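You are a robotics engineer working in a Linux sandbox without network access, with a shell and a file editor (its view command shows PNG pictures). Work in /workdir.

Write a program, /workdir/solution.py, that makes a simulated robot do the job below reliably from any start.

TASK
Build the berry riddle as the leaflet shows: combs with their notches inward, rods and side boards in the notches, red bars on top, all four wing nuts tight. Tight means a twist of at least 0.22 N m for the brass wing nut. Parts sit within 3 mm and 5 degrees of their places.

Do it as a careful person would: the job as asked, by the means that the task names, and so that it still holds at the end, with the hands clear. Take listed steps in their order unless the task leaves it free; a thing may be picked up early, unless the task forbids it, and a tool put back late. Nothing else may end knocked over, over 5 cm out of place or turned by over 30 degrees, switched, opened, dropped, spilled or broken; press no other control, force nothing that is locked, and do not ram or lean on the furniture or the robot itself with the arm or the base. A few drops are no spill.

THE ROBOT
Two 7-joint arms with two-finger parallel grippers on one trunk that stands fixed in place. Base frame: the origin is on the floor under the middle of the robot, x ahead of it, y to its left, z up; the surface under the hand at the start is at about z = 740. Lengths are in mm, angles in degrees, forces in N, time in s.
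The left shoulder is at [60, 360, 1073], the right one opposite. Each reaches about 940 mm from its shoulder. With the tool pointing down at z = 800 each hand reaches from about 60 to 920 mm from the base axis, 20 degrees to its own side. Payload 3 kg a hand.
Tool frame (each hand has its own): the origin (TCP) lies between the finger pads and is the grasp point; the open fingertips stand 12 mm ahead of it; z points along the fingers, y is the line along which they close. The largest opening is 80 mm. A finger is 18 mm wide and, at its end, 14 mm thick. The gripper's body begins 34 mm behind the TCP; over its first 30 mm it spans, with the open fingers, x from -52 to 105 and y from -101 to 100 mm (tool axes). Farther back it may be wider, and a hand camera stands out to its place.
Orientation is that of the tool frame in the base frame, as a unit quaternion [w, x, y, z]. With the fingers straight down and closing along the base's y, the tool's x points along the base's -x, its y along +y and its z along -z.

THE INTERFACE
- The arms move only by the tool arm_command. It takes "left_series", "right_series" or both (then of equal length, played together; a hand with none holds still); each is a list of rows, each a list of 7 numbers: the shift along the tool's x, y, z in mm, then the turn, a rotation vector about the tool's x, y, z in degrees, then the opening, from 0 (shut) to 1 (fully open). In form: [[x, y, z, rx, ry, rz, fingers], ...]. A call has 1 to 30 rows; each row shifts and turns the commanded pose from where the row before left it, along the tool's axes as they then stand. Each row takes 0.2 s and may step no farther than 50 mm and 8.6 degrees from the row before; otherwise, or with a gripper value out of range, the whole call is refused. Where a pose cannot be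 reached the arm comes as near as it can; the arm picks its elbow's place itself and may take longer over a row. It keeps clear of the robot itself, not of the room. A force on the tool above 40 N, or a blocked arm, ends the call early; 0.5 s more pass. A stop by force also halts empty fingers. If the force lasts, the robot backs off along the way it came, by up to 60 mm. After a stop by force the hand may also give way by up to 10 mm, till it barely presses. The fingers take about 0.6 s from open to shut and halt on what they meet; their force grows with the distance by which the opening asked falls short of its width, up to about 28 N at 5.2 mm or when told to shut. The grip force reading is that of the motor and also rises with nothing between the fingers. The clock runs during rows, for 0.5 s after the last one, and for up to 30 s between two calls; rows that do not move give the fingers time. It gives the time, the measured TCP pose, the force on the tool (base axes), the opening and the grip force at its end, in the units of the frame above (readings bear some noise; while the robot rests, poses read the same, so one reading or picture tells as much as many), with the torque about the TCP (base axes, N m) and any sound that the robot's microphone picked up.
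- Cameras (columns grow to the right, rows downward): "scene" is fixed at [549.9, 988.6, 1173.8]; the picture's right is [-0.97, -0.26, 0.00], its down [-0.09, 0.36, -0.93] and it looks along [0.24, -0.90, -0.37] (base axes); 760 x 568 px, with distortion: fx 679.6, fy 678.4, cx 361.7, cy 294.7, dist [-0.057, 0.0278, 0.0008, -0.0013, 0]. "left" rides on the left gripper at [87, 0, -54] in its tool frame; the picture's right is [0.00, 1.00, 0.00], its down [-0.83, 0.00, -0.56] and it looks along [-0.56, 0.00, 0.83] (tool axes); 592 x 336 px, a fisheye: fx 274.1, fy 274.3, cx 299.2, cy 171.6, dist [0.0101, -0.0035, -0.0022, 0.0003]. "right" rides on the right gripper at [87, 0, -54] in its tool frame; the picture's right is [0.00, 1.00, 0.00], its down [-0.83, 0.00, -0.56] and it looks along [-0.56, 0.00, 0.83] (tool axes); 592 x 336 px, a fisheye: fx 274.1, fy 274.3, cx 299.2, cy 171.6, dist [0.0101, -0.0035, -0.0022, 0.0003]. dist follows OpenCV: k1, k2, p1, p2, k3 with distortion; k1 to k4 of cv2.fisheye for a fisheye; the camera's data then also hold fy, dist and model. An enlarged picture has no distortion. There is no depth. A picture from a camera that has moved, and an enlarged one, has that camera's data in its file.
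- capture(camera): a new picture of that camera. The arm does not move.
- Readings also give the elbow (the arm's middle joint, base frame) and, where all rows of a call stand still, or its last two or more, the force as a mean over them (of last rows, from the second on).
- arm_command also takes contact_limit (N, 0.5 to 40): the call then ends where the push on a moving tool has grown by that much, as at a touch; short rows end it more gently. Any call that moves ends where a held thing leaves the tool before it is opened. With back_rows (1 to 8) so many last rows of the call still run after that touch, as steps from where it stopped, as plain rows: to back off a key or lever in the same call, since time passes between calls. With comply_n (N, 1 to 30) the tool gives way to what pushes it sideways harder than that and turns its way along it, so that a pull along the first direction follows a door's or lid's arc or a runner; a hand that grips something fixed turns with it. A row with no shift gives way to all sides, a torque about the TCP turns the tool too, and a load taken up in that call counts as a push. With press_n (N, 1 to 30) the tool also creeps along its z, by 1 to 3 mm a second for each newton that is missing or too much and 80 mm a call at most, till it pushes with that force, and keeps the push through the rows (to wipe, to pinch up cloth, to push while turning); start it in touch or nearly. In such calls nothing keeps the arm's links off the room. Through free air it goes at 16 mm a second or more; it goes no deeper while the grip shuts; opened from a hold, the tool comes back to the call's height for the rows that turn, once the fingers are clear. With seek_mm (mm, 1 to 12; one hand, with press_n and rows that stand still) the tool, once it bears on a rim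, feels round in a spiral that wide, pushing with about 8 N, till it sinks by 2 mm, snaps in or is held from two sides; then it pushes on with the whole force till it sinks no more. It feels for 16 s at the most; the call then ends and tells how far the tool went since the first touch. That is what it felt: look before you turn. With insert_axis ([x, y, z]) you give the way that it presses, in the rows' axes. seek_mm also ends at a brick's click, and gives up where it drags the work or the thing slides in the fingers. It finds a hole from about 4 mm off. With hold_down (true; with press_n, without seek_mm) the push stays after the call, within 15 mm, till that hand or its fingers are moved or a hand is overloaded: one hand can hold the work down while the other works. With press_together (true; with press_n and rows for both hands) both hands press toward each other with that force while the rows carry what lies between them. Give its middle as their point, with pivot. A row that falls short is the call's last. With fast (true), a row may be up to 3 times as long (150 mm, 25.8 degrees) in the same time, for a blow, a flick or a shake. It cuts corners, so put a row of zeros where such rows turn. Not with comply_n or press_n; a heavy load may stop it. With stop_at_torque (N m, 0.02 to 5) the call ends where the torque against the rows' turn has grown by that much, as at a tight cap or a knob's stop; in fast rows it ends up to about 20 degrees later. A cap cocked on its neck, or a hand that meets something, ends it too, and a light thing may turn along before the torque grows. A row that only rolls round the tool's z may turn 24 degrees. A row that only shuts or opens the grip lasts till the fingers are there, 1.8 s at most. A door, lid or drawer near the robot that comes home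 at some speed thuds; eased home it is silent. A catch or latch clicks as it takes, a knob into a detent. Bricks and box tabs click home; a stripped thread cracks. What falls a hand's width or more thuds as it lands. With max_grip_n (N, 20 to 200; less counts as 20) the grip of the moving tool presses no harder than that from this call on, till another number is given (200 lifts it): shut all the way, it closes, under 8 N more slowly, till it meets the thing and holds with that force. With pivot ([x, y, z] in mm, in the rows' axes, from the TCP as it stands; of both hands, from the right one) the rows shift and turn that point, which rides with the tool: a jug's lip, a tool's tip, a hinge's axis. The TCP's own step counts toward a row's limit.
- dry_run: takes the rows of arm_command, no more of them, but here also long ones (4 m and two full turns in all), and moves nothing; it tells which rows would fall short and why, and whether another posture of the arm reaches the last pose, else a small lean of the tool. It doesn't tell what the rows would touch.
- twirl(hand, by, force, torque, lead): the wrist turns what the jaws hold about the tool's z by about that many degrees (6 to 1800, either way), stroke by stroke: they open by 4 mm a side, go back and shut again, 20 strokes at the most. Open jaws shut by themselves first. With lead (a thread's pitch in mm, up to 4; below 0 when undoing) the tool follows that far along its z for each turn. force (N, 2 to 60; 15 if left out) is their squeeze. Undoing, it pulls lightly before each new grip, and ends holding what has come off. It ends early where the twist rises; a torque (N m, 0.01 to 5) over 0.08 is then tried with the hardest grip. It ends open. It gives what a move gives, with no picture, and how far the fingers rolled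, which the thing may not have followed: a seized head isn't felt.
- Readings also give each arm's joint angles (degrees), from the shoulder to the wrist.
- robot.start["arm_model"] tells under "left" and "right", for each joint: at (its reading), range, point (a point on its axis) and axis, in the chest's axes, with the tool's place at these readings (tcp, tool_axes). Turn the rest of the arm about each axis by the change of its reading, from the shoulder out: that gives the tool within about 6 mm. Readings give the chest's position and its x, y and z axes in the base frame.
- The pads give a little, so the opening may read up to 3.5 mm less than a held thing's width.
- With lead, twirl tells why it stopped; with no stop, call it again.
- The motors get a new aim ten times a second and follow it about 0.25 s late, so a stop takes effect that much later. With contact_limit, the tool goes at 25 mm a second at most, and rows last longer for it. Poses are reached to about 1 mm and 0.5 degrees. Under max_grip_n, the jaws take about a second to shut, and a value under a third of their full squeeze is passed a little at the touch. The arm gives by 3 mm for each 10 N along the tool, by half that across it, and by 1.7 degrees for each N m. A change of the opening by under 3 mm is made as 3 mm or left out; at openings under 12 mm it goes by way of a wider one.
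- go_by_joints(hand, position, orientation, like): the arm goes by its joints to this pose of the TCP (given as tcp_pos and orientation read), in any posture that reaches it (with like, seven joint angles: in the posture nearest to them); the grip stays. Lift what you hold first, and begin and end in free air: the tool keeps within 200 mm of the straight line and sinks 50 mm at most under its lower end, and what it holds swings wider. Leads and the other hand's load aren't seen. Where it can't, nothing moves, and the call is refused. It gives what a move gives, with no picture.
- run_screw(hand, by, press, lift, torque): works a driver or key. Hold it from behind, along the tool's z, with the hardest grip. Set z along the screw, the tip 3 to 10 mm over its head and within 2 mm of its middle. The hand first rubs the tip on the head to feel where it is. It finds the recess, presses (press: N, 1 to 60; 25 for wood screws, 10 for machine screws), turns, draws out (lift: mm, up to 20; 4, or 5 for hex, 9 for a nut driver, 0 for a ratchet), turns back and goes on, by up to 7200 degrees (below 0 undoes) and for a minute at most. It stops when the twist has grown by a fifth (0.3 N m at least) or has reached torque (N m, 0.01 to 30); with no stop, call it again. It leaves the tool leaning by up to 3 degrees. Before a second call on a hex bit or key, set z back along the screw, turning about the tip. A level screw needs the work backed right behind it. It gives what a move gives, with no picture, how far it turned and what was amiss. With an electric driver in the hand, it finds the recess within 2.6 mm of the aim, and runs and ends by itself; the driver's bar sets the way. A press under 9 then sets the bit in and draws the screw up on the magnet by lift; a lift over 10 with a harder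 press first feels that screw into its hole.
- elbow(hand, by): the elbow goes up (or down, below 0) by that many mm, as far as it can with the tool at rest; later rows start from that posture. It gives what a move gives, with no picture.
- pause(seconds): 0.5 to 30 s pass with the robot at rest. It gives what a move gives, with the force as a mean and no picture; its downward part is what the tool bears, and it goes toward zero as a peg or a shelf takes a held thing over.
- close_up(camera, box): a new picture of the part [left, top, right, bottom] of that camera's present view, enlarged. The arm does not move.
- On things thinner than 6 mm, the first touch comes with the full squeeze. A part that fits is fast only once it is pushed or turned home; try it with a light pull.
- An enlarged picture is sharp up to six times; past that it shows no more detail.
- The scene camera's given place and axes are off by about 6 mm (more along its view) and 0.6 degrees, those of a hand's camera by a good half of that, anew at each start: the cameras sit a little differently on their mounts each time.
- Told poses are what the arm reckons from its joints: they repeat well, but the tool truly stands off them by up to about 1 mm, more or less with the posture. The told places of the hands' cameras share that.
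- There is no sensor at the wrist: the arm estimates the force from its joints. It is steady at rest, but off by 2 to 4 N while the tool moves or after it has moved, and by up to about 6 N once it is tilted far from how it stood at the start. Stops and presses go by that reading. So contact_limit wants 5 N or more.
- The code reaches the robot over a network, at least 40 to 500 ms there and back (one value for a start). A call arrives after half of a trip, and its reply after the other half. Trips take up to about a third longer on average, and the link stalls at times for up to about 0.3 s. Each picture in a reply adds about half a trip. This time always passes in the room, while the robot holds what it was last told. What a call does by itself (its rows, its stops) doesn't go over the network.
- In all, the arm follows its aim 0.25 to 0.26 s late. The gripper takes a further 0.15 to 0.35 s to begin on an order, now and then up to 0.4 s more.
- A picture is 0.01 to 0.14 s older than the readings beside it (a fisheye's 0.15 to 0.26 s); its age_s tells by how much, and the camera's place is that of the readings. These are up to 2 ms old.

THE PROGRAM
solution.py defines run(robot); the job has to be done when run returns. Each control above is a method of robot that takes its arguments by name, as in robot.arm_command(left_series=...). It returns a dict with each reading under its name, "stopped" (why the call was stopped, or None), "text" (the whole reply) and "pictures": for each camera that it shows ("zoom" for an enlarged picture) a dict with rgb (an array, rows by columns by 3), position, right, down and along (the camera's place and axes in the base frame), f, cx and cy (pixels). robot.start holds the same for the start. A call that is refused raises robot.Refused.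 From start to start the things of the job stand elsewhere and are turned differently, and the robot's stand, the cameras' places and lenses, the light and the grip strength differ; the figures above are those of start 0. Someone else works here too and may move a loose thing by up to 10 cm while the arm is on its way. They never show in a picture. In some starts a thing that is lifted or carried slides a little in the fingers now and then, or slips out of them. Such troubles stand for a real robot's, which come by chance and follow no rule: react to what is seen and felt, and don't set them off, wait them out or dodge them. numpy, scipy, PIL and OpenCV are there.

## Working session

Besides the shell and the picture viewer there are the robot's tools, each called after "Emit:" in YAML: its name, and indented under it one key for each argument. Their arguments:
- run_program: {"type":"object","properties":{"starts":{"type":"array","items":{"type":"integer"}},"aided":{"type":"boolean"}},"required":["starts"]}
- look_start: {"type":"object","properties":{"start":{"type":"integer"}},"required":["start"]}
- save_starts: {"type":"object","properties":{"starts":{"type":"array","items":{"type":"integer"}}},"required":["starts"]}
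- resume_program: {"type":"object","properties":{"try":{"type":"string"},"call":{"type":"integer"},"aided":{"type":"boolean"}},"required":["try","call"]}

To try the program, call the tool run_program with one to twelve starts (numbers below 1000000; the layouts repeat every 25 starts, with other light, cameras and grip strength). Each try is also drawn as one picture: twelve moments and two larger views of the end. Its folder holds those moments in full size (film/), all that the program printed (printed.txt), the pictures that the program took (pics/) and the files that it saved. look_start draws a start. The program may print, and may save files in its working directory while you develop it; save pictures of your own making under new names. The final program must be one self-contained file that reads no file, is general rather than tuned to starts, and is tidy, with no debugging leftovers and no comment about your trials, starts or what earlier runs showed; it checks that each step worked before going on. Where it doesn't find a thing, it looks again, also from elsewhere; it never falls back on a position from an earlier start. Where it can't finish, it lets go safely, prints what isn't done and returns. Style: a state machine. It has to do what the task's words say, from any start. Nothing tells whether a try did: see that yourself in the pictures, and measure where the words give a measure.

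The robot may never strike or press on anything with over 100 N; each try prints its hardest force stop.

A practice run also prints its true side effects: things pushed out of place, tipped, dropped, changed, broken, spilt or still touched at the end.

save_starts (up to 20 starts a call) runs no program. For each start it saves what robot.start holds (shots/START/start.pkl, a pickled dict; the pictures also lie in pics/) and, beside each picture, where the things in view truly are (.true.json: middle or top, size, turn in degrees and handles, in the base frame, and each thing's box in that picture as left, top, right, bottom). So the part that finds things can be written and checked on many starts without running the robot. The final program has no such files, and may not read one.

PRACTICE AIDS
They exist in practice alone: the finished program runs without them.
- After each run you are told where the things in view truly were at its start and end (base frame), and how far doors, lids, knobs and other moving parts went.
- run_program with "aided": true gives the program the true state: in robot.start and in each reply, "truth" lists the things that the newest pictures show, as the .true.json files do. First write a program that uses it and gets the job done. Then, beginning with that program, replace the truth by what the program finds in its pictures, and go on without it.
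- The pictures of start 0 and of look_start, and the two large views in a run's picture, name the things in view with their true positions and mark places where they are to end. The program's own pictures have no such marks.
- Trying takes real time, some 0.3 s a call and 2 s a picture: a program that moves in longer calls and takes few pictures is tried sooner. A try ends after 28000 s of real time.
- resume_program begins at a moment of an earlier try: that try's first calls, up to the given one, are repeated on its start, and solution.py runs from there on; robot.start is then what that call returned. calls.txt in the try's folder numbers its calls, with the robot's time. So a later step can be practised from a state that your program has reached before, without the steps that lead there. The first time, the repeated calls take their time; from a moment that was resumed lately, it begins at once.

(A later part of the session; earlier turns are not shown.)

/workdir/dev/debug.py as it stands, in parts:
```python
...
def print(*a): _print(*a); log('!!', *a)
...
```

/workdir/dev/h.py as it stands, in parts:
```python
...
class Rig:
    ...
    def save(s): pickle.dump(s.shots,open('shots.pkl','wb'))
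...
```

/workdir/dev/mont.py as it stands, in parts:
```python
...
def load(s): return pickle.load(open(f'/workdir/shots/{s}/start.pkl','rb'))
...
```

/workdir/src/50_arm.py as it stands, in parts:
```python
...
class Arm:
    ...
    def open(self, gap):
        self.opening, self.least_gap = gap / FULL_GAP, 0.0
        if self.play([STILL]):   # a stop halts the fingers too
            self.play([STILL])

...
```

View /tmp/ends3.png

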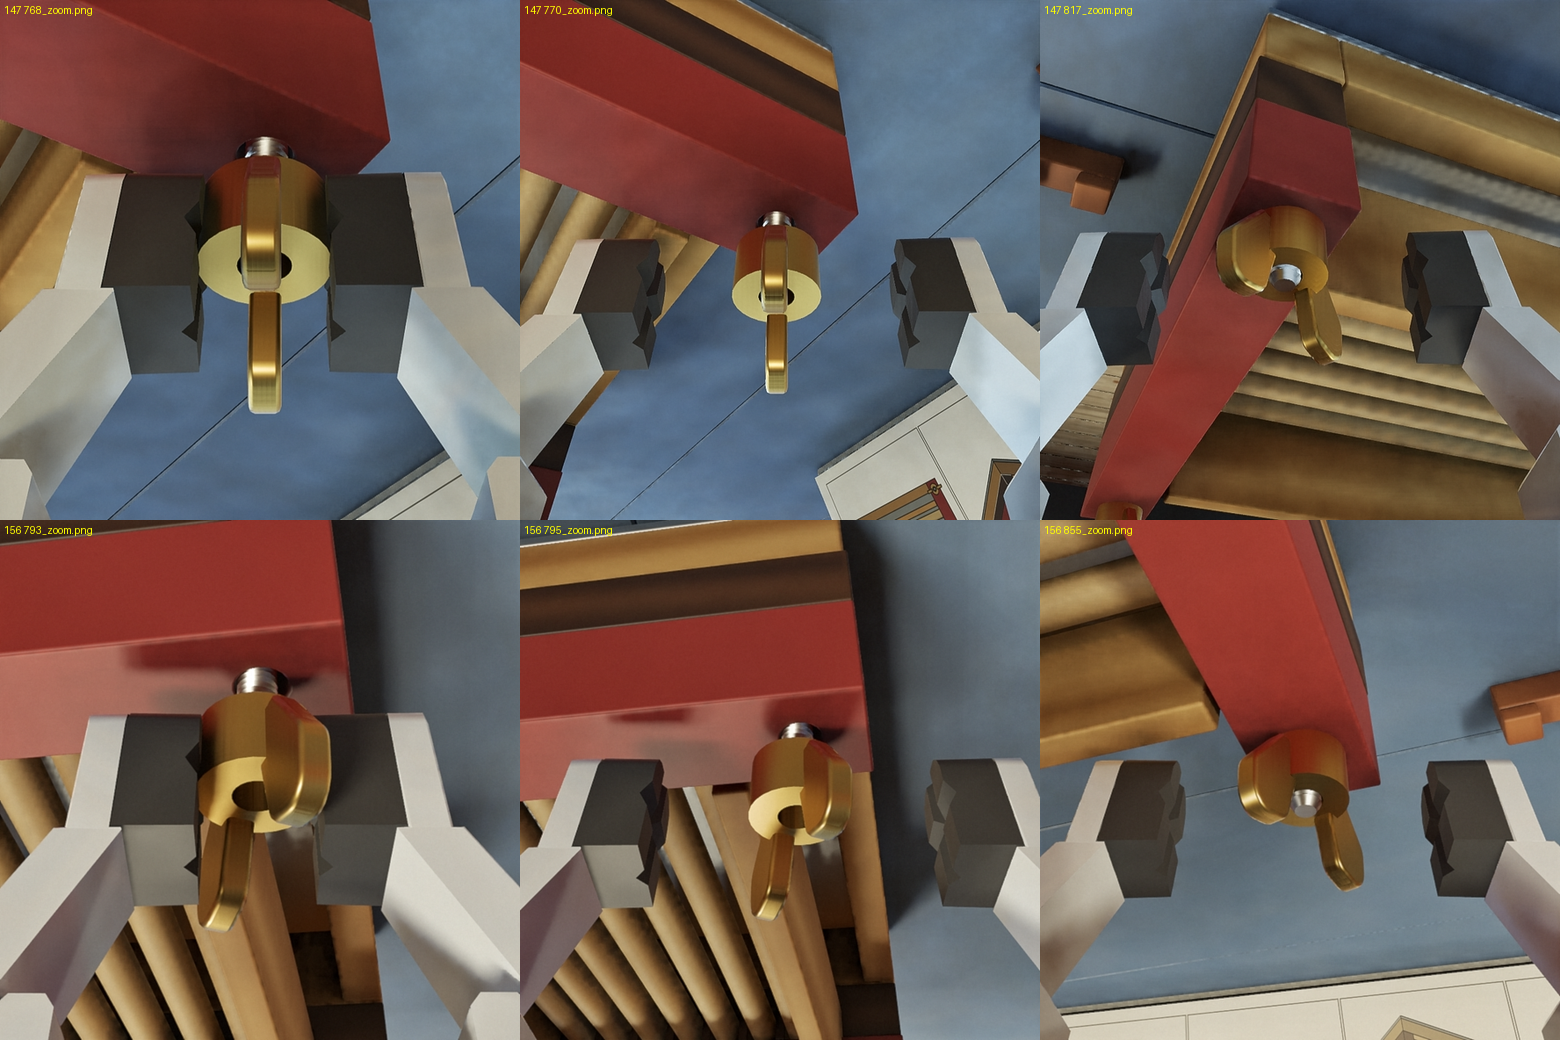

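```bash
cd /workdir && sed -n 1,420p src/70_states.py
```

```text
# ---------------------------------------------------------------- the job

class State(enum.Enum):
    CALIBRATE = enum.auto()
    SURVEY = enum.auto()
    SEARCH = enum.auto()
    CHOOSE = enum.auto()
    DRAW_BASE = enum.auto()
    SHOVE = enum.auto()
    PICK = enum.auto()
    HAND_OVER = enum.auto()
    PARK = enum.auto()
    APPROACH = enum.auto()
    AIM = enum.auto()
    ENTER = enum.auto()
    SEAT = enum.auto()
    CHECK = enum.auto()
    TIGHTEN = enum.auto()
    RECOVER = enum.auto()
    FINISH = enum.auto()


LOOK_Z, SEARCH_Z = TABLE_Z + 175, TABLE_Z + 230
MEETING = (680, 0, TRAVEL_Z + 20)   # where the hands pass a part over
MOST_SETBACKS, MOST_PARKINGS = 30, 30
GOOD_FIT = 0.5

# How far a part may lie from where it is thought to be: along its x, y, z and about them.
ON_TABLE = {BASE: [8, 8, 1, 0.2, 0.2, 2], COMB: [8, 5, 1, 0.3, 0.3, 2], BAR: [8, 5, 1, 0.3, 0.3, 2],
            BOARD: [14, 5, 1, 0.5, 0.3, 2], ROD: [16, 5, 5, 0, 2, 2], NUT: [5, 5, 1, 1, 1, 20]}
# The same for a carried part, in the tool's axes.
IN_HAND = {COMB: [8, 1, 5, 1, 5, 0.5], BAR: [8, 1, 5, 1, 5, 0.5], BOARD: [8, 0.6, 5, 1, 5, 0.4],
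           ROD: [8, 0.6, 5, 0, 5, 0.4], NUT: [2.5, 0.6, 3, 2, 10, 25]}
# Where the aim goes at each further attempt at a seat, along the tool's x and y.
FEELERS = dict.fromkeys((COMB, ROD, BOARD, BAR), [(0, 0), (0, 0), (1, 0), (-1, 0), (0, 0.7), (0, -0.7),
                                                  (1.4, -1), (1.4, 1), (-1.4, 1), (-1.4, -1), (0, 0)])
FEELERS[NUT] = [(0.4, 0), (-0.3, 0), (1.1, 0), (0.4, 0.8), (0.4, -0.8), (-1, 0), (1.8, 0),
                (-0.6, 0.9), (-0.6, -0.9), (-1.7, 0), (0.4, 1.6), (0.4, -1.6)]

PLAIN_TIP, PITCH = 5.5, 1.0   # a nut slides so far on to its stud before the thread takes it
TURNING_Z = TABLE_Z + 95.2    # the fingers hold the hub all the way down, and stay clear of the bar
WING_GAP = 47.0               # the open fingers pass round the wings
TIGHT = 0.33                  # N m: the 0.22 that is asked, and half as much again


class Job:
    def __init__(self, robot):
        readings, corrections = dict(robot.start), {"left": np.eye(4), "right": np.eye(4)}
        self.refused = robot.Refused
        self.arms = [Arm(robot, name, readings, corrections) for name in corrections]
        self.arm = self.arms[0]   # the one over the table
        self.bench = Bench(self.arms)
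        self.uncalibrated = list(self.arms)
        self.move = None          # the move under way
        self.held = None          # the carried part in the tool's frame
        self.origin = None        # where it was taken from
        self.attempts = 0         # at the present seat
        self.setbacks = 0
        self.surveys = 0          # since the last part was built in
        self.parkings = 0
        self.unsure = False       # of where the loose parts lie
        self.riddle_seen = True   # at the last look for it
        self.mishap = None        # where the hand was at the last setback
        self.unseen = []          # the parts that the last survey did not find again
        self.overview = None      # the survey, while parts are being searched for
        self.places = []          # where to search, along the table

    def step(self, state):
        try:
            return getattr(self, state.name.lower())()
        except (Setback, self.refused, ValueError, cv2.error) as setback:
            print(f"{state.name}: {setback}")
            self.setbacks += 1
            if state is State.FINISH:
                return None
            if self.setbacks > MOST_SETBACKS:
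                return State.FINISH
            return State.CHOOSE if isinstance(setback, Misjudged) else State.RECOVER

    # ------------------------------------------------------------ helpers

    def use(self, arm):
        """Only one hand is over the table at a time."""
        for other in self.arms:
            if other is not arm and distance(other.aim, other.home) > 20:
                other.travel(other.home, rest=0, tolerance=150)
        if arm and self.held is None and arm.wound_up():
            arm.unwind()
        self.arm = arm
        return arm

    def refit(self, part, views, reach):
        if part is self.bench.base:
            self.refit_riddle(views)
            return
        others, before = self.bench.solids(part), part.pose
        near = locate(views, part.shape, before, reach, others)
        far = locate(views, part.shape, before, np.multiply(reach, 3), others) if near.support < 0.7 else near
        strayed = far.support > near.support + 0.25
        found = reconsider(views, part.shape, far if strayed else near, others)
        if found.support < GOOD_FIT or found.points < 20:
            raise Setback(f"the {part.shape.name} is not where it was")
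        part.pose = found.pose
        if strayed or distance(before, found.pose) > 25 or np.linalg.norm(difference(before, found.pose)[3:]) > 40:
            raise Misjudged(f"the {part.shape.name} lies otherwise than it seemed to")

    def riddle_points(self):
        return apply(self.bench.base.pose, corners(box(-130, 130, -96, 96, BASE_TOP, STUD_TOP)))

    def hover(self, place, z, yaw, back, aside):
        """Takes the camera over a place, or so far off, as nearly as the arm reaches."""
        arm, pose = self.arm, tool_pose(*place[:2, 3], z, yaw) @ shift(28 + back, aside)
        poses = [arm.nearer(pose, by) for by in range(0, 300, 10)]
        arm.travel(next((pose for pose in poses if arm.slack(pose) > 5), pose), tolerance=60)

    def overlook(self, yaw, back=0.0, aside=0.0):
        """A picture of the whole riddle."""
        self.hover(self.bench.base.pose, LOOK_Z, yaw, back, aside)
        return self.arm.look(self.riddle_points())

    def refit_riddle(self, views):
        """All that is built as one piece, then the combs, which have some play on their studs."""
        bench = self.bench
        others = [part.solid for part in bench.parts if part not in bench.riddle]
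        found = locate(views, joined(bench.riddle), bench.base.pose, ON_TABLE[BASE], others)
        self.riddle_seen = found.support > GOOD_FIT and found.points > 60
        if not self.riddle_seen:
            raise Setback("the riddle is not where it was")
        bench.set_base(found.pose)
        for comb in bench.open_combs():
            found = refine(views, COMB, comb.pose, comb.pose, [0.7, 0.7, 0.02, 0, 0, 0.3], bench.solids(comb))
            if found.support > GOOD_FIT:
                comb.pose = within_play(bench.place_of(bench.seat_of(comb)), found.pose)

    def watch_neighbours(self, view, centre):
        """Someone may have moved one of the things that lie near."""
        for part in self.bench.loose:
            if part is not self.move.part and len(around(part.points, centre, 130)):
                share = colour_share([view], "table", (part.shape.cores, part.pose), self.bench.solids(part))
                if share is not None and share > 0.6:
                    raise Setback(f"a {part.shape.name} has been moved")

    def measure_held(self, view):
        """Finds where the carried part is in the fingers, down which it may have slid; tells whether it is seen there."""
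        part, found = self.move.part, Fit(None)
        for slide, widen in [(slide, 1) for slide in (0, 7, 14, 21)] + [(0, [3, 1, 3, 1, 3, 1])]:
            if found.support < 0.7:
                reach = reach_in(self.held, np.multiply(IN_HAND[part.shape], widen))
                other = fit([view], part.shape, view.tool @ shift(z=slide) @ self.held, reach)
                found = other if other.support > found.support + 0.05 and other.points > 20 else found
        if found.support < (0.3 if part.shape is NUT else 0.45):
            return False
        part.pose = unrolled(found.pose) if part.shape is ROD else found.pose
        self.held = inverse(view.tool) @ part.pose
        return True

    def demand_held(self, view):
        if not self.measure_held(view):
            raise Setback(f"the {self.move.part.shape.name} is not seen in the fingers")

    def held_points(self):
        """The stretch of the carried part that the hand's camera can see."""
        points = apply(self.held, self.move.part.shape.skin)
        return apply(self.arm.pose, points[(points[:, 0] > -20) & (points[:, 0] < 115)])

    def seat_pose(self):
        """Where the carried part is to end, the way round that it is carried."""
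        return self.bench.place_of(self.move.seat, self.move.goal)

    def tool_for(self, goal):
        """The tool's pose that brings the carried part to a goal."""
        return goal @ inverse(self.held)

    def setting_down(self, goal):
        """The same on the table, which the fingers have to clear; a slight tilt in them rights itself there."""
        tool, planned = self.tool_for(goal), goal @ self.move.grasp
        lean = math.radians(np.linalg.norm(difference(planned, tool)[3:]))
        if lean * self.move.part.shape.spine[-1, 0] < 4 or self.arm.slack(tool) < 2:
            tool = frame(tool[:3, 3], planned[:3, :3])
        return raised(tool, max(0.0, TABLE_Z - apply(tool, corners(finger_boxes(self.arm.gap)))[:, 2].min()))

    def let_go(self):
        arm = self.arm
        arm.open(arm.gap + RELEASE_GAP + 1)
        self.held = None
        arm.demand(arm.go(raised(arm.aim, 24), stride=8, rest=0))

    # ------------------------------------------------------------ looking round

    def calibrate(self):
        """Finds how a hand's camera sits, by looking at the base from several sides."""
        arm, bench = self.use(self.uncalibrated[0]), self.bench
        for x, y in ((720, 60), (700, 250), (620, -60)):
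            arm.travel(tool_pose(x, y * arm.side, TABLE_Z + 290), gap=FULL_GAP)
            views = [arm.look(corners(box(560, 1000, -230, 230, TABLE_Z, TABLE_Z)))]
            found = Survey(views).find({BASE: 1}, [])
            if found:
                break
        else:
            raise Setback("the base is not seen")
        bench.base = found[0]
        centre = shift(min(bench.base.pose[0, 3], 820), np.clip(bench.base.pose[1, 3], -30, 30), TABLE_Z)
        for x, y, z, yaw, pitch in ((-80, 80, 260, 75, 0), (-70, 60, 170, 0, 0), (-60, 110, 210, -90, 0), (-30, 110, 190, -170, 20)):
            arm.travel(centre @ tool_pose(x, y * arm.side, z, yaw * arm.side, pitch))
            views.append(arm.look(self.riddle_points()))
        fits = [fit([view], BASE, bench.base.pose, [14, 14, 7, 2, 2, 2]) for view in views]
        if min(found.support for found in fits) < GOOD_FIT:
            raise Setback("the base is not seen well from all sides")
        bench.base.pose, error = calibrate_camera(views, BASE, flat_pose(*bench.base.pose[:2, 3], TABLE_Z, yaw_of(bench.base.pose)), fits)
        if error > 1.5:
            raise Setback("the views of the base do not agree")
        self.uncalibrated.pop(0)
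        return State.CALIBRATE if self.uncalibrated else State.SURVEY

    def survey(self):
        """Looks over the whole table; each further survey in a row does so from other places."""
        bench, views = self.bench, []
        x, y, z = ((690, 0, 330), (650, 50, 290), (720, -40, 360))[self.surveys % 3]
        self.surveys, self.unsure = self.surveys + 1, False
        for arm in sorted(self.arms, key=lambda arm: arm is not self.arm):
            self.use(arm)
            for ahead, middle in ((45, 110), (-45, 380)):
                arm.travel(tool_pose(x + ahead * arm.side, (middle + y) * arm.side, TABLE_Z + z), gap=FULL_GAP)
                views.append(arm.look(corners(box(540, 1000, middle - 230, middle + 230, TABLE_Z, TABLE_Z)) * [1, arm.side, 1]))
        self.overview, earlier, bench.loose = Survey(views), bench.loose + self.unseen, []
        found = seek(views, joined(bench.riddle), bench.base.pose)
        if found.support > GOOD_FIT and (len(bench.built) == 1 or distance(found.pose, bench.base.pose) > 2):
            bench.set_base(found.pose)
        bench.take_note(self.overview.find(bench.missing(), bench.built, earlier))
        self.unseen = [part for part in earlier if part.shape in bench.missing()
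                       and not any(alike(part.pose, other.pose) for other in bench.loose)]
        self.places = [] if self.mishap is None else [np.clip(self.mishap[1, 3], -500, 500)]
        if self.surveys > 1:
            self.places += [0, 280, -280, 500, -500]
        return self.look_further()

    def search(self):
        """Looks closely at one stretch of the table, from four sides, for the parts that the survey has not found."""
        bench, y, views = self.bench, self.places.pop(0), []
        arm = self.use(self.arms[int(y < 0)])
        for back, aside in ((-40, 80), (80, 50), (80, -50), (-40, -80)):
            self.hover(shift(755, y), SEARCH_Z, 0, back, aside)
            views.append(arm.look(corners(box(580, 930, y - 190, y + 190, TABLE_Z, TABLE_Z + 30))))
        for shape in sorted(bench.missing().elements(), key=(BAR, COMB, BOARD, ROD, NUT).index):
            if self.lacks_parts():
                bench.take_note(Search(views, shape, bench.parts, self.overview.inner & ~self.overview.leaflet).find())
        return self.look_further()

    def lacks_parts(self):
        """Whether a part is missing, unless a fallen one may be hiding it."""
        return self.bench.missing() and not (self.surveys < 3 and any(part.astray for part in self.bench.loose))

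    def look_further(self):
        bench, lacking = self.bench, self.lacks_parts()
        if lacking and self.places:
            return State.SEARCH
        bench.take_in(self.overview)
        self.overview = None
        return State.SURVEY if lacking and self.surveys < 2 else State.CHOOSE

    def lies_home(self, part, seat, views):
        """Whether the views show a part at its seat rather than riding on something; its pose follows what they show."""
        place, others = self.bench.place_of(seat, part.pose), self.bench.solids(part)
        home = refine(views, part.shape, part.pose, place, [1, 0.7, 0.05, 0.2, 0.02, 0.3], others)
        if home.support < 0.75 and (seat.part or home.support > GOOD_FIT):
            free = fit(views, part.shape, raised(place, 7), [4, 2, 7, 2, 3, 1], others=others)
            ends = part.shape.boxes[:, 1, 0].max() * np.array([X, -X])
            if free.support > home.support + 0.08:
                if (np.abs(apply(inverse(place) @ free.pose, ends) - ends) > [6, 2.5, 4.5]).any():
                    return False
                home.support = free.support
        part.pose = within_play(place, home.pose)
        return home.support > GOOD_FIT

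    def check(self):
        """Looks the riddle over from two sides, and notes which seats are filled."""
        bench, yaw = self.bench, heading(self.use(self.arm).aim)
        yaw += 90 * self.surveys - wrap(yaw - yaw_of(bench.base.pose), 90)
        views = [self.overlook(yaw, 30 * side, 55 * side) for side in (-1, 1)]
        self.refit_riddle(views)
        for seat in bench.open_seats():
            if seat.part or self.unsure:
                part = seat.part or Part(seat.shape, bench.place_of(seat))
                home = self.lies_home(part, seat, views)
                if seat.part and not home:
                    print(f"CHECK: a {seat.shape.name} does not lie home")
                    self.setbacks, self.unsure = self.setbacks + 1, True
                seat.part = part if home else None
        for seat in bench.next_seats():
            if seat.shape is NUT and self.unsure:   # one may have slipped on to its stud
                found = fit_on_stud(views, raised(bench.place_of(seat), ENTRY[NUT] - PLAIN_TIP))
                seat.part = Part(NUT, found.pose) if found.support > 0.6 else None
        return State.SURVEY if self.unsure and bench.next_seats() else State.CHOOSE

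    def choose(self):
        """Plans the next move."""
        bench = self.bench
        if bench.site is None:
            bench.choose_site()
        strays = sorted((part for part in bench.loose if part.astray), key=lambda part: -part.points[:, 2].max())
        if strays:
            return self.rescue(strays)
        way = difference(bench.site, bench.base.pose)
        if np.linalg.norm(way[:2]) > (10 if len(bench.built) == 1 else 25) or abs(way[5]) > 8:
            return self.clear_way()
        seats = bench.next_seats()
        for seat in bench.seats:
            if seat.shape is NUT and seat.part and seat.twist < TIGHT:
                arm = max(self.arms, key=lambda arm: arm.slack(tool_pose(*seat.part.pose[:3, 3])) + 20 * (arm is self.arm))
                self.move = Move(0, arm, seat.part, None, GRIPS[NUT][0], WING_GAP, seat=seat)
                return State.TIGHTEN
        if not seats:
            return State.FINISH
        self.move = bench.plan_build(seats)
        if self.move:
            return State.PICK
        due = [part for part in bench.loose if part.shape is seats[0].shape]
        return self.make_room([(part, seats[0]) for part in due] + [(part, None) for part in bench.neighbours(due)])

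    def rescue(self, strays):
        """What has toppled, or rides on something, is put right before all else."""
        self.unsure, self.mishap = True, strays[0].pose
        self.move = self.bench.plan_righting(strays[0]) if self.parkings < MOST_PARKINGS else None
        if self.move:
            self.parkings += 1
            return State.PICK
        return self.make_room([(part, None) for part in strays + self.bench.neighbours(strays)])

    def clear_way(self):
        """The far studs are out of reach where the base stands, so it is drawn nearer; what is in its way goes aside first."""
        bench = self.bench
        bench.choose_site()
        blockers, _ = bench.in_the_way(bench.site)
        aside = [(part, None) for part in dict.fromkeys(bench.cramped_nuts() + blockers)]
        if self.plan_parking(aside, bench.base_sweep(bench.site)):
            return State.PICK
        if blockers:
            return self.stuck("the base's way cannot be cleared")
        self.move = bench.plan_drag(bench.site)
        if not self.move and len(bench.built) > 1:
            bench.site = bench.base.pose
            return State.CHOOSE
        return State.DRAW_BASE if self.move else self.stuck("the base cannot be gripped")

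    def plan_parking(self, choices, keep_clear=()):
        """Takes up the first of these parts that can be moved to where it serves its seat; tells whether there is one."""
        for part, seat in choices if self.parkings < MOST_PARKINGS else []:
            for target in [seat] if seat else self.bench.seats_by_need(part):
                self.move = self.bench.plan_park(part, target, keep_clear)
                if self.move:
                    self.parkings += 1
                    return True
        return False

    def make_room(self, choices):
        """Moves one of these parts; where none can be gripped, it shifts the riddle away from one or pushes one along."""
        bench, parts = self.bench, [part for part, _ in choices]
        if self.plan_parking(choices):
            return State.PICK
        if self.parkings < MOST_PARKINGS:
            self.parkings += 1
            site = bench.site_away_from(parts)
            self.move = site is not None and bench.plan_drag(site)
            if self.move:
                bench.site = site
                return State.DRAW_BASE
            self.move = bench.plan_shove(parts)
            if self.move:
                return State.SHOVE
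        return self.stuck("no way is found to fetch the next part")

    def stuck(self, reason):
        print(reason)
        return State.RECOVER if self.surveys < 4 else State.FINISH

    # ------------------------------------------------------------ moving things on the table

    def reach_for(self):
        """Looks at the part from above and from close by, and brings the fingers down to it."""
        move, arm, part = self.move, self.use(self.move.arm), self.move.part
        arm.travel(move.lifted, gap=move.gap)
        view = arm.look(np.concatenate([part.points, apply(move.tool, corners(box(-90, 90, -90, 90, 0, 0)))]))
        self.refit(part, [view], ON_TABLE[part.shape])
        self.watch_neighbours(view, move.tool)
        arm.demand(arm.go(move.lifted, at_height(move.tool, max(move.tool[2, 3] + 32, TABLE_Z + 58)), stride=30))
        view = arm.look(around(part.points, move.tool @ shift(x=30), 110 if part.shape is BASE else 75), margin=25)
        self.refit(part, [view], np.array(ON_TABLE[part.shape]) / 2)
        over = at_height(move.tool, arm.aim[2, 3])
        arm.demand(arm.go(over))
        arm.align(over, max(0.5, (move.gap - move.grip.width) / 6))
        stopped = arm.sink(arm.pose[2, 3] - move.tool[2, 3], 5, limit=7)
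        if stopped and arm.pose[2, 3] > move.tool[2, 3] + 2:
            self.bench.blocked.append(move.tool)
            arm.demand(stopped)

    def take_hold(self):
        """Grips the part, and tells where it lies in the tool's frame."""
        move = self.move
        self.reach_for()
        if not move.arm.shut(move.grip.width):
            raise Setback(f"the fingers did not shut on the {move.part.shape.name}")
        return centred(inverse(move.arm.pose) @ move.part.pose, move.grasp)

    def shove(self):
        """Pushes a part along its length with the shut fingers."""
        move, arm = self.move, self.move.arm
        way = distance(move.part.pose, move.goal)
        self.reach_for()
        arm.demand(arm.go(arm.aim @ shift(way + RUN_UP), stride=4, contact_limit=10))
        arm.demand(arm.go(arm.aim @ shift(-3), raised(arm.aim @ shift(-3), 30), stride=8, rest=0))
        move.part.pose, self.surveys = move.goal, 0
        return State.SURVEY

    def draw_base(self):
        arm, bench = self.move.arm, self.bench
        in_hand = self.take_hold()
        way = [base.pose @ inverse(in_hand) for base in bench.base_sweep(bench.site)[1:]]
        arm.demand(arm.go(*way, stride=8, contact_limit=25))
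        bench.set_base(arm.pose @ in_hand)
        self.let_go()
```

```bash
cd /workdir && sed -n 420,680p src/70_states.py; cat runs/041_start156/pics/855_zoom.json | head -30
```

```text
        self.let_go()
        self.refit_riddle([self.overlook(heading(arm.aim))])
        return State.SURVEY

    def pick(self):
        move, arm = self.move, self.move.arm
        self.held = self.take_hold()
        self.origin, self.attempts = move.part.pose, 0
        arm.demand(arm.go(raised(arm.aim, 16), stride=4, rest=0))
        arm.travel(at_height(arm.aim, move.lifted[2, 3]))
        self.measure_held(arm.look(self.held_points()))
        return State.APPROACH if move.seat else State.HAND_OVER if move.onward else State.PARK

    def hand_over(self):
        """Both hands lean to their own sides, a quarter turn apart, and the other one takes the part by its far end."""
        giver, part, onward = self.arm, self.move.part, self.move.onward
        taker, lean = onward.arm, part.shape.rolled((self.move.roll + onward.roll) / 2)
        giver.travel(min((self.tool_for(flat_pose(*MEETING, yaw) @ lean) for yaw in (0, 180)), key=lambda tool: tool[1, 2] * giver.side))
        self.demand_held(giver.look(self.held_points()))
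        tool, back = part.pose @ onward.grasp, shift(z=-50)
        taker.travel(shift(y=120 * taker.side) @ tool @ back, gap=onward.gap)
        taken = not (taker.go(tool @ back, stride=25) or taker.go(tool, stride=5, contact_limit=8)) and taker.shut(onward.grip.width)
        leaver = giver if taken else taker
        if taken:
            self.arm, self.move, self.origin = taker, onward, onward.goal
            self.held = centred(inverse(taker.pose) @ part.pose, onward.grasp)
        leaver.open(min(leaver.gap + 16, FULL_GAP))
        leaver.demand(leaver.go(leaver.aim @ back, shift(y=120 * leaver.side) @ leaver.aim @ back, stride=20, rest=0))
        self.use(self.arm)
        if not taken:
            raise Setback(f"the {taker.name} hand did not get hold of the {part.shape.name}")
        return State.PARK

    def park(self):
        """Sets the carried part down on the table. If it touches too early, it has slid in the fingers or something is there."""
        move, arm, part = self.move, self.arm, self.move.part
        arm.travel(at_height(self.setting_down(move.goal), TRAVEL_Z))
        seen = self.measure_held(arm.look(self.held_points()))
        tool = self.setting_down(move.goal)
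        arm.demand(arm.go(at_height(tool, TRAVEL_Z), raised(tool, 48), stride=30, rest=0))
        arm.sink(48.4, 5, limit=6)
        part.pose = move.goal
        if seen and arm.pose[2, 3] > tool[2, 3] + (7 if self.attempts else 4):   # no thing lies flatter than 8 mm
            self.attempts += 1
            if self.attempts == 1:
                return State.PARK
            self.bench.free[cells(part.points)] = False
            raise Setback(f"the {part.shape.name} met something over the table")
        self.let_go()
        self.surveys = 0
        self.bench.vacated.append(self.origin)
        if self.unsure:
            return State.RECOVER
        arm.travel(at_height(arm.aim, TRAVEL_Z))
        self.refit(part, [arm.look(part.points)], ON_TABLE[part.shape])
        return State.CHOOSE

    # ------------------------------------------------------------ building in

    def approach(self):
        """Carries the part over the riddle, and measures that."""
        view = self.overlook(heading(self.tool_for(self.seat_pose())))
        self.move.part.pose = view.tool @ self.held
        self.refit_riddle([view])
        return State.AIM

    def aim(self):
        """Holds the part just over its seat and measures the two against each other."""
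        arm, bench, shape = self.arm, self.bench, self.move.part.shape
        on_studs = shape not in (ROD, BOARD)
        hover = raised(self.tool_for(self.seat_pose()), ENTRY[shape] + (13 if on_studs else 6))
        arm.demand(arm.go(at_height(hover, max(arm.aim[2, 3], hover[2, 3])), hover, stride=30))
        if on_studs:
            places = [bench.base.pose @ shift(x, y) for x, y in STUD_PLACES]
            mark = min(places, key=lambda place: distance(place, hover @ shift(x=40)))
            points = apply(mark, corners(box(-8, 8, -8, 8, STUD_TOP - 14, STUD_TOP)))
        else:
            comb = min(bench.open_combs(), key=lambda comb: distance(comb.pose, hover @ MOUNT))
            mark, points = comb.pose, around(comb.points, hover @ shift(x=85), 40)
        view = arm.look(np.concatenate([self.held_points(), points]))
        self.demand_held(view)
        if on_studs:
            play = np.array([1, shape is NUT, 0, 0, 0, 0])   # a comb or a bar hides the stud's top
            found = fit([view], STUD, mark, 3.5 * play, 1.5 * play, bench.solids(bench.base))
        else:
            found = refine([view], COMB, mark, mark, [0.5, 0.5, 0.2, 0, 0, 0], bench.solids(comb))
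        if found.support > GOOD_FIT and found.points > 12 and distance(found.pose, mark) < (4 if found.support > 0.7 else 2.5):
            bench.set_base(shift(*(found.pose[:2, 3] - mark[:2, 3])) @ bench.base.pose)
        hover = raised(self.tool_for(self.seat_pose()), ENTRY[shape] + 3) @ shift(*FEELERS[shape][self.attempts])
        arm.demand(arm.go(raised(hover, 3), hover, stride=8))
        arm.align(hover, *{BOARD: (0.35, 120), ROD: (0.6, 60)}.get(shape, (0.5, 0)))
        return State.ENTER

    def lower(self, depth):
        """Lowers the carried part, and tells whether it went freely or was pushed up in the fingers."""
        arm, shape, before = self.arm, self.move.part.shape, self.held
        bottom = arm.aim[2, 3] - depth
        stopped = arm.sink(depth, 2, limit=6)
        if shape is NUT:
            stopped = arm.pose[2, 3] > bottom + 2.5
        self.demand_held(arm.look(self.held_points()))
        near_end = np.sign(before[0, 0]) * shape.boxes[:, 1, 0].max() * X
        ends = [near_end, -near_end] if shape in (COMB, BAR) else [near_end]   # a thin part's far end is not measured well
        return not stopped and np.abs(apply(self.held, ends) - apply(before, ends))[:, 2].max() < 2.2

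    def back_off(self, top):
        """Draws the part out again, for another attempt."""
        self.attempts += 1
        self.arm.demand(self.arm.go(top, stride=5))
        if self.attempts == len(FEELERS[self.move.part.shape]):
            raise Setback(f"the {self.move.part.shape.name} does not go into its seat")
        return State.APPROACH if self.attempts % 3 == 1 else State.AIM

    def set_outward(self, by):
        """Combs and bars are set outward within their play, which leaves room for the rods and boards."""
        outward = unit((self.seat_pose()[:3, 3] - self.bench.base.pose[:3, 3]) * (X + Y))
        self.arm.demand(self.arm.go(shift(*outward * by) @ self.arm.aim, stride=1))

    def enter(self):
        """Lowers the part a little way into its seat; a bar has to pass the ends of the boards as well."""
        move, arm, shape = self.move, self.arm, self.move.part.shape
        top = arm.aim
        entered = self.lower(3 + min({COMB: 11, BAR: 10, NUT: PLAIN_TIP - 0.5}.get(shape, 7), ENTRY[shape] - move.short))
        if entered and shape is BAR:
            self.set_outward(1.3 + 0.3 * self.attempts)
            entered = self.lower(9)
        return State.SEAT if entered else self.back_off(raised(top, 8))

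    def seat(self):
        """Lowers the part home and lets it go."""
        move, arm, shape = self.move, self.arm, self.move.part.shape
        goal = self.seat_pose()
        bottom = self.tool_for(goal)[2, 3]
        if shape is COMB:
            arm.demand(arm.sink(arm.aim[2, 3] - bottom - 2, 5, limit=10))
            self.set_outward(1.6)
        if shape is NUT:
            arm.open(WING_GAP)
            self.held, move.part.pose = None, raised(goal, ENTRY[NUT] - PLAIN_TIP)
        else:
            if not move.short:
                arm.sink(arm.aim[2, 3] - bottom + 0.3, 4, limit=8)
                if arm.pose[2, 3] > bottom + 6:
                    return self.back_off(at_height(arm.aim, bottom + ENTRY[shape] + 11))
            move.part.pose = goal
            self.let_go()
        self.bench.build_in(move.part, move.seat)
        self.surveys = 0
        return State.TIGHTEN if shape is NUT else State.CHECK

    # ------------------------------------------------------------ the nuts

    def measure_nut(self):
        """Fits the nut on its stud, and tells how high it stands over the bar."""
        nut, home = self.move.part, self.bench.place_of(self.move.seat)
        view = self.arm.look(apply(home, corners(box(-18, 18, -18, 18, 0, 26))), margin=45)
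        nut.pose = fit_on_stud([view], flat_pose(*home[:2, 3], nut.pose[2, 3], yaw_of(nut.pose))).pose
        return nut.pose[2, 3] - home[2, 3]

    def grip_nut(self, start):
        """Goes round the wings with open fingers, and shuts them on the hub."""
        arm = self.arm
        arm.opening, arm.least_gap = WING_GAP / FULL_GAP, 0.0
        arm.demand(arm.play([STILL] + arm.path(arm.aim, [start], 9)))
        if not arm.shut(self.move.grip.width):
            if arm.gap < 2 * STUD_RADIUS + 1:
                self.move.seat.part = None
            raise Setback("the fingers did not shut on the nut")

    def turn_nut(self, end, pace, press, enough):
        """Turns the gripped nut till the hand is at the end of its stroke; tells whether the twist became enough."""
        arm = self.arm
        while (way := (heading(arm.aim) - heading(end) + 90) % 360 - 90) > 2:
            count = math.ceil(way / pace)
            stopped = arm.play([np.array([0, 0, way / 360 * PITCH + press, 0, 0, way]) / count] * count, stop_at_torque=0.35)
            press = 0.0
            if stopped or arm.twist > enough / 2:
                for _ in range(6):
                    arm.play([np.array([0, 0, 0, 0, 0, 4]), STILL, STILL])
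                    if not enough / 4 < arm.twist < enough:
                        break
                if arm.twist >= enough:
                    return True
        return False

    def tighten(self):
        """Runs the nut down in half turns, the last ones slowly.

        The twist that it bears is the reading with the fingers shut, less the reading when they have opened.
        """
        seat, nut, arm = self.move.seat, self.move.part, self.move.arm
        last = arm.azimuth(nut.pose) + arm.side * np.mean(arm.roll_range) - 90

        def at(yaw):
            return tool_pose(*self.bench.place_of(seat)[:2, 3], TURNING_Z, yaw)

        def along_wings():
            return at(last + 15 + (yaw_of(nut.pose) - last - 15) % 180)

        if distance(arm.aim, at(0)) > 12:
            self.use(arm)
            self.refit_riddle([self.overlook(heading(along_wings()))])
            arm.travel(raised(along_wings(), 22), gap=WING_GAP)
            arm.demand(arm.sink(22, 5, limit=7))
        height, start, idle = self.measure_nut(), along_wings(), 0.0
        for _ in range(30):
            self.grip_nut(start)
            if self.turn_nut(at(last), 22.5 if height > 1.6 else 6, 1.2 * (height > 5), idle + TIGHT + 0.12):
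                loaded = arm.twist
                arm.open(WING_GAP)
                idle, nut.pose = arm.twist, flat_pose(*nut.pose[:2, 3], self.bench.place_of(seat)[2, 3], heading(arm.aim) + 32)
                height, start = self.measure_nut(), along_wings()
                if loaded - idle >= TIGHT:
                    break
            else:
                start, height = at(last + 180), height - PITCH * ((heading(start) - last) % 360) / 360
        else:
            raise Setback("the nut does not become tight")
        arm.demand(arm.go(raised(arm.aim, 24), stride=12, rest=0))
        if height > 2.5:
            raise Setback("the nut binds before it is down")
        seat.twist = loaded - idle
        return State.CHOOSE

    # ------------------------------------------------------------ setbacks and the end

    def free_hand(self):
        """Lets go, and rises."""
        arm = self.arm
        self.held = None
        if arm.aim[2, 3] < TRAVEL_Z - 1:
            if arm.gap > 1 and not arm.opening:
                arm.open(arm.gap + RELEASE_GAP)
            arm.least_gap = 0.0
            arm.travel(at_height(arm.aim, TRAVEL_Z))

    def recover(self):
        """A part that the hand still holds goes back, or to another free place; then the robot looks at how things stand."""
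        if self.uncalibrated:
            return State.CALIBRATE
        self.unsure, self.attempts = True, 0
        if self.held is not None and self.arm.least_gap:
            move = dataclasses.replace(self.move, goal=self.origin, seat=None, onward=None)
            if self.move.goal is self.origin or Part(move.part.shape, self.origin).astray:
                move = self.bench.plan_park(move.part, picks=[move]) or move
            self.move = move
            return State.PARK
        if self.held is not None or self.arm.aim[2, 3] < TRAVEL_Z - 1:
            self.mishap = self.arm.pose
        self.free_hand()
        return State.CHECK if len(self.bench.built) > 1 and self.riddle_seen else State.SURVEY

    def finish(self):
        """Sets down what the hand may hold, clears the hands away and tells what is left to do."""
        for seat in self.bench.seats:
            if not seat.part:
                print(f"Not done: a {seat.shape.name} is not in its place.")
            elif seat.shape is NUT:
                print(f"A nut is tight, at {seat.twist:.2f} N m." if seat.twist >= TIGHT else "Not done: a nut is not tight.")
        if self.held is not None and self.arm.least_gap:
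            tool = self.setting_down(self.origin)
{"position": [685.3, 139.4, 889.5], "right": [0.3151, 0.949, 0.003], "down": [0.7844, -0.2622, 0.5623], "along": [0.5344, -0.1747, -0.8269], "f": 618.3, "cx": 291.7, "cy": 75.6, "age_s": 0.182}
```

```bash
cd /workdir && python3 - <<'E'
from PIL import Image, ImageDraw
import glob,re,json
S=210
W=Image.new('RGB',(8*S,6*S))
for r,s in enumerate(range(147,159)):
    fs=sorted(glob.glob(f'/workdir/runs/041_start{s}/pics/*_zoom.png'),key=lambda f:int(re.findall(r'(\d+)_zoom',f)[0]))
    n=[int(re.findall(r'(\d+)_zoom',f)[0]) for f in fs]
    pick=[fs[i] for i in range(1,len(n)) if n[i]-n[i-1]>=24 and n[i]>n[-1]-520][-4:]
    print(s,[(f.split('/')[-1][:3]) for f in pick],[ (n[i],n[i]-n[i-1]) for i in range(1,len(n)) if n[i]-n[i-1]>=18][-9:])
    for i,f in enumerate(pick):
        c=Image.open(f).convert('RGB').resize((S,S),Image.LANCZOS)
        ImageDraw.Draw(c).text((4,4),f'{s} {f.split("/")[-1][:3]}',fill='yellow')
        W.paste(c,((r%2*4+i)*S,r//2*S))
W.save('/tmp/ends4.png')
E
```

```text
147 ['552', '636', '715', '817'] [(552, 48), (636, 48), (715, 57), (817, 47)]
148 ['544', '616', '692', '786'] [(544, 50), (616, 50), (692, 54), (786, 51)]
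149 ['581', '659', '735', '836'] [(581, 54), (659, 56), (735, 55), (836, 60)]
150 ['593', '670', '747', '816'] [(593, 54), (670, 54), (747, 55), (816, 46)]
151 ['549', '660', '742', '840'] [(549, 54), (660, 53), (742, 61), (840, 56)]
152 ['569', '648', '721', '819'] [(569, 55), (648, 58), (721, 52), (819, 57)]
153 ['607', '684', '758', '891'] [(607, 56), (684, 54), (758, 52), (891, 48)]
154 ['702', '782', '835', '893'] [(625, 52), (702, 56), (782, 59), (835, 30), (893, 58)]
155 ['540', '629', '701', '797'] [(540, 54), (629, 58), (701, 50), (797, 54)]
156 ['570', '664', '753', '855'] [(570, 48), (664, 62), (753, 52), (855, 60)]
157 ['616', '690', '765', '838'] [(616, 53), (690, 51), (765, 54), (838, 51)]
158 ['565', '633', '714', '809'] [(565, 52), (633, 45), (714, 60), (809, 54)]
```

```bash
cd /workdir && python3 - <<'E'
from PIL import Image, ImageDraw
import glob,re,json
S=210
W=Image.new('RGB',(8*S,6*S))
for r,s in enumerate(range(147,159)):
    fs=sorted(glob.glob(f'/workdir/runs/041_start{s}/pics/*_zoom.png'),key=lambda f:int(re.findall(r'(\d+)_zoom',f)[0]))
    n=[int(re.findall(r'(\d+)_zoom',f)[0]) for f in fs]
    pick=[fs[i] for i in range(1,len(n)) if n[i]-n[i-1]>=40][-4:]
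    for i,f in enumerate(pick):
        c=Image.open(f).convert('RGB').crop((130,130,490,490)).resize((S,S),Image.LANCZOS)
        j=json.load(open(f[:-3]+'json')); p=[a+b*101 for a,b in zip(j['position'],j['along'])]
        ImageDraw.Draw(c).text((4,4),f'{s} ({p[0]:.0f},{p[1]:.0f})',fill='yellow')
        W.paste(c,((r%2*4+i)*S,r//2*S))
W.save('/tmp/ends4.png')
E
```

```text
(no output)
```

View /tmp/ends4.png

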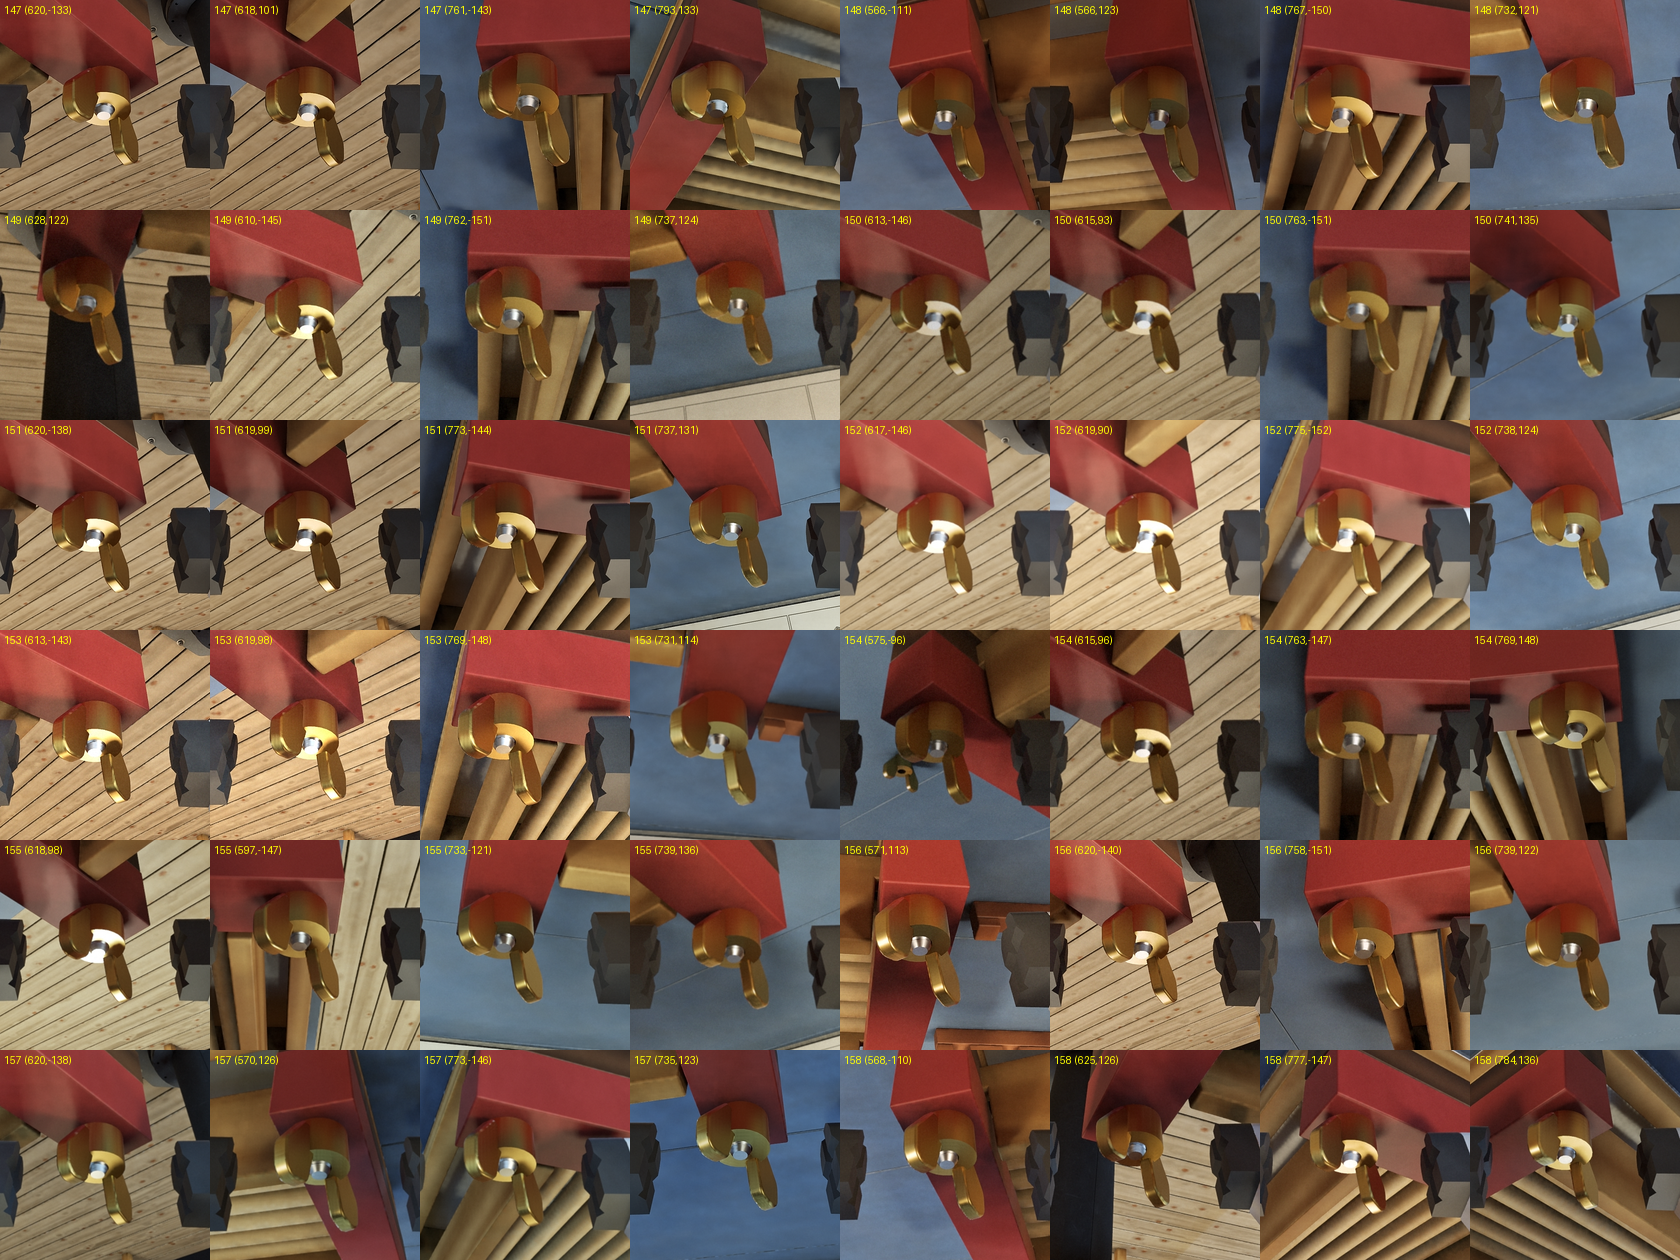

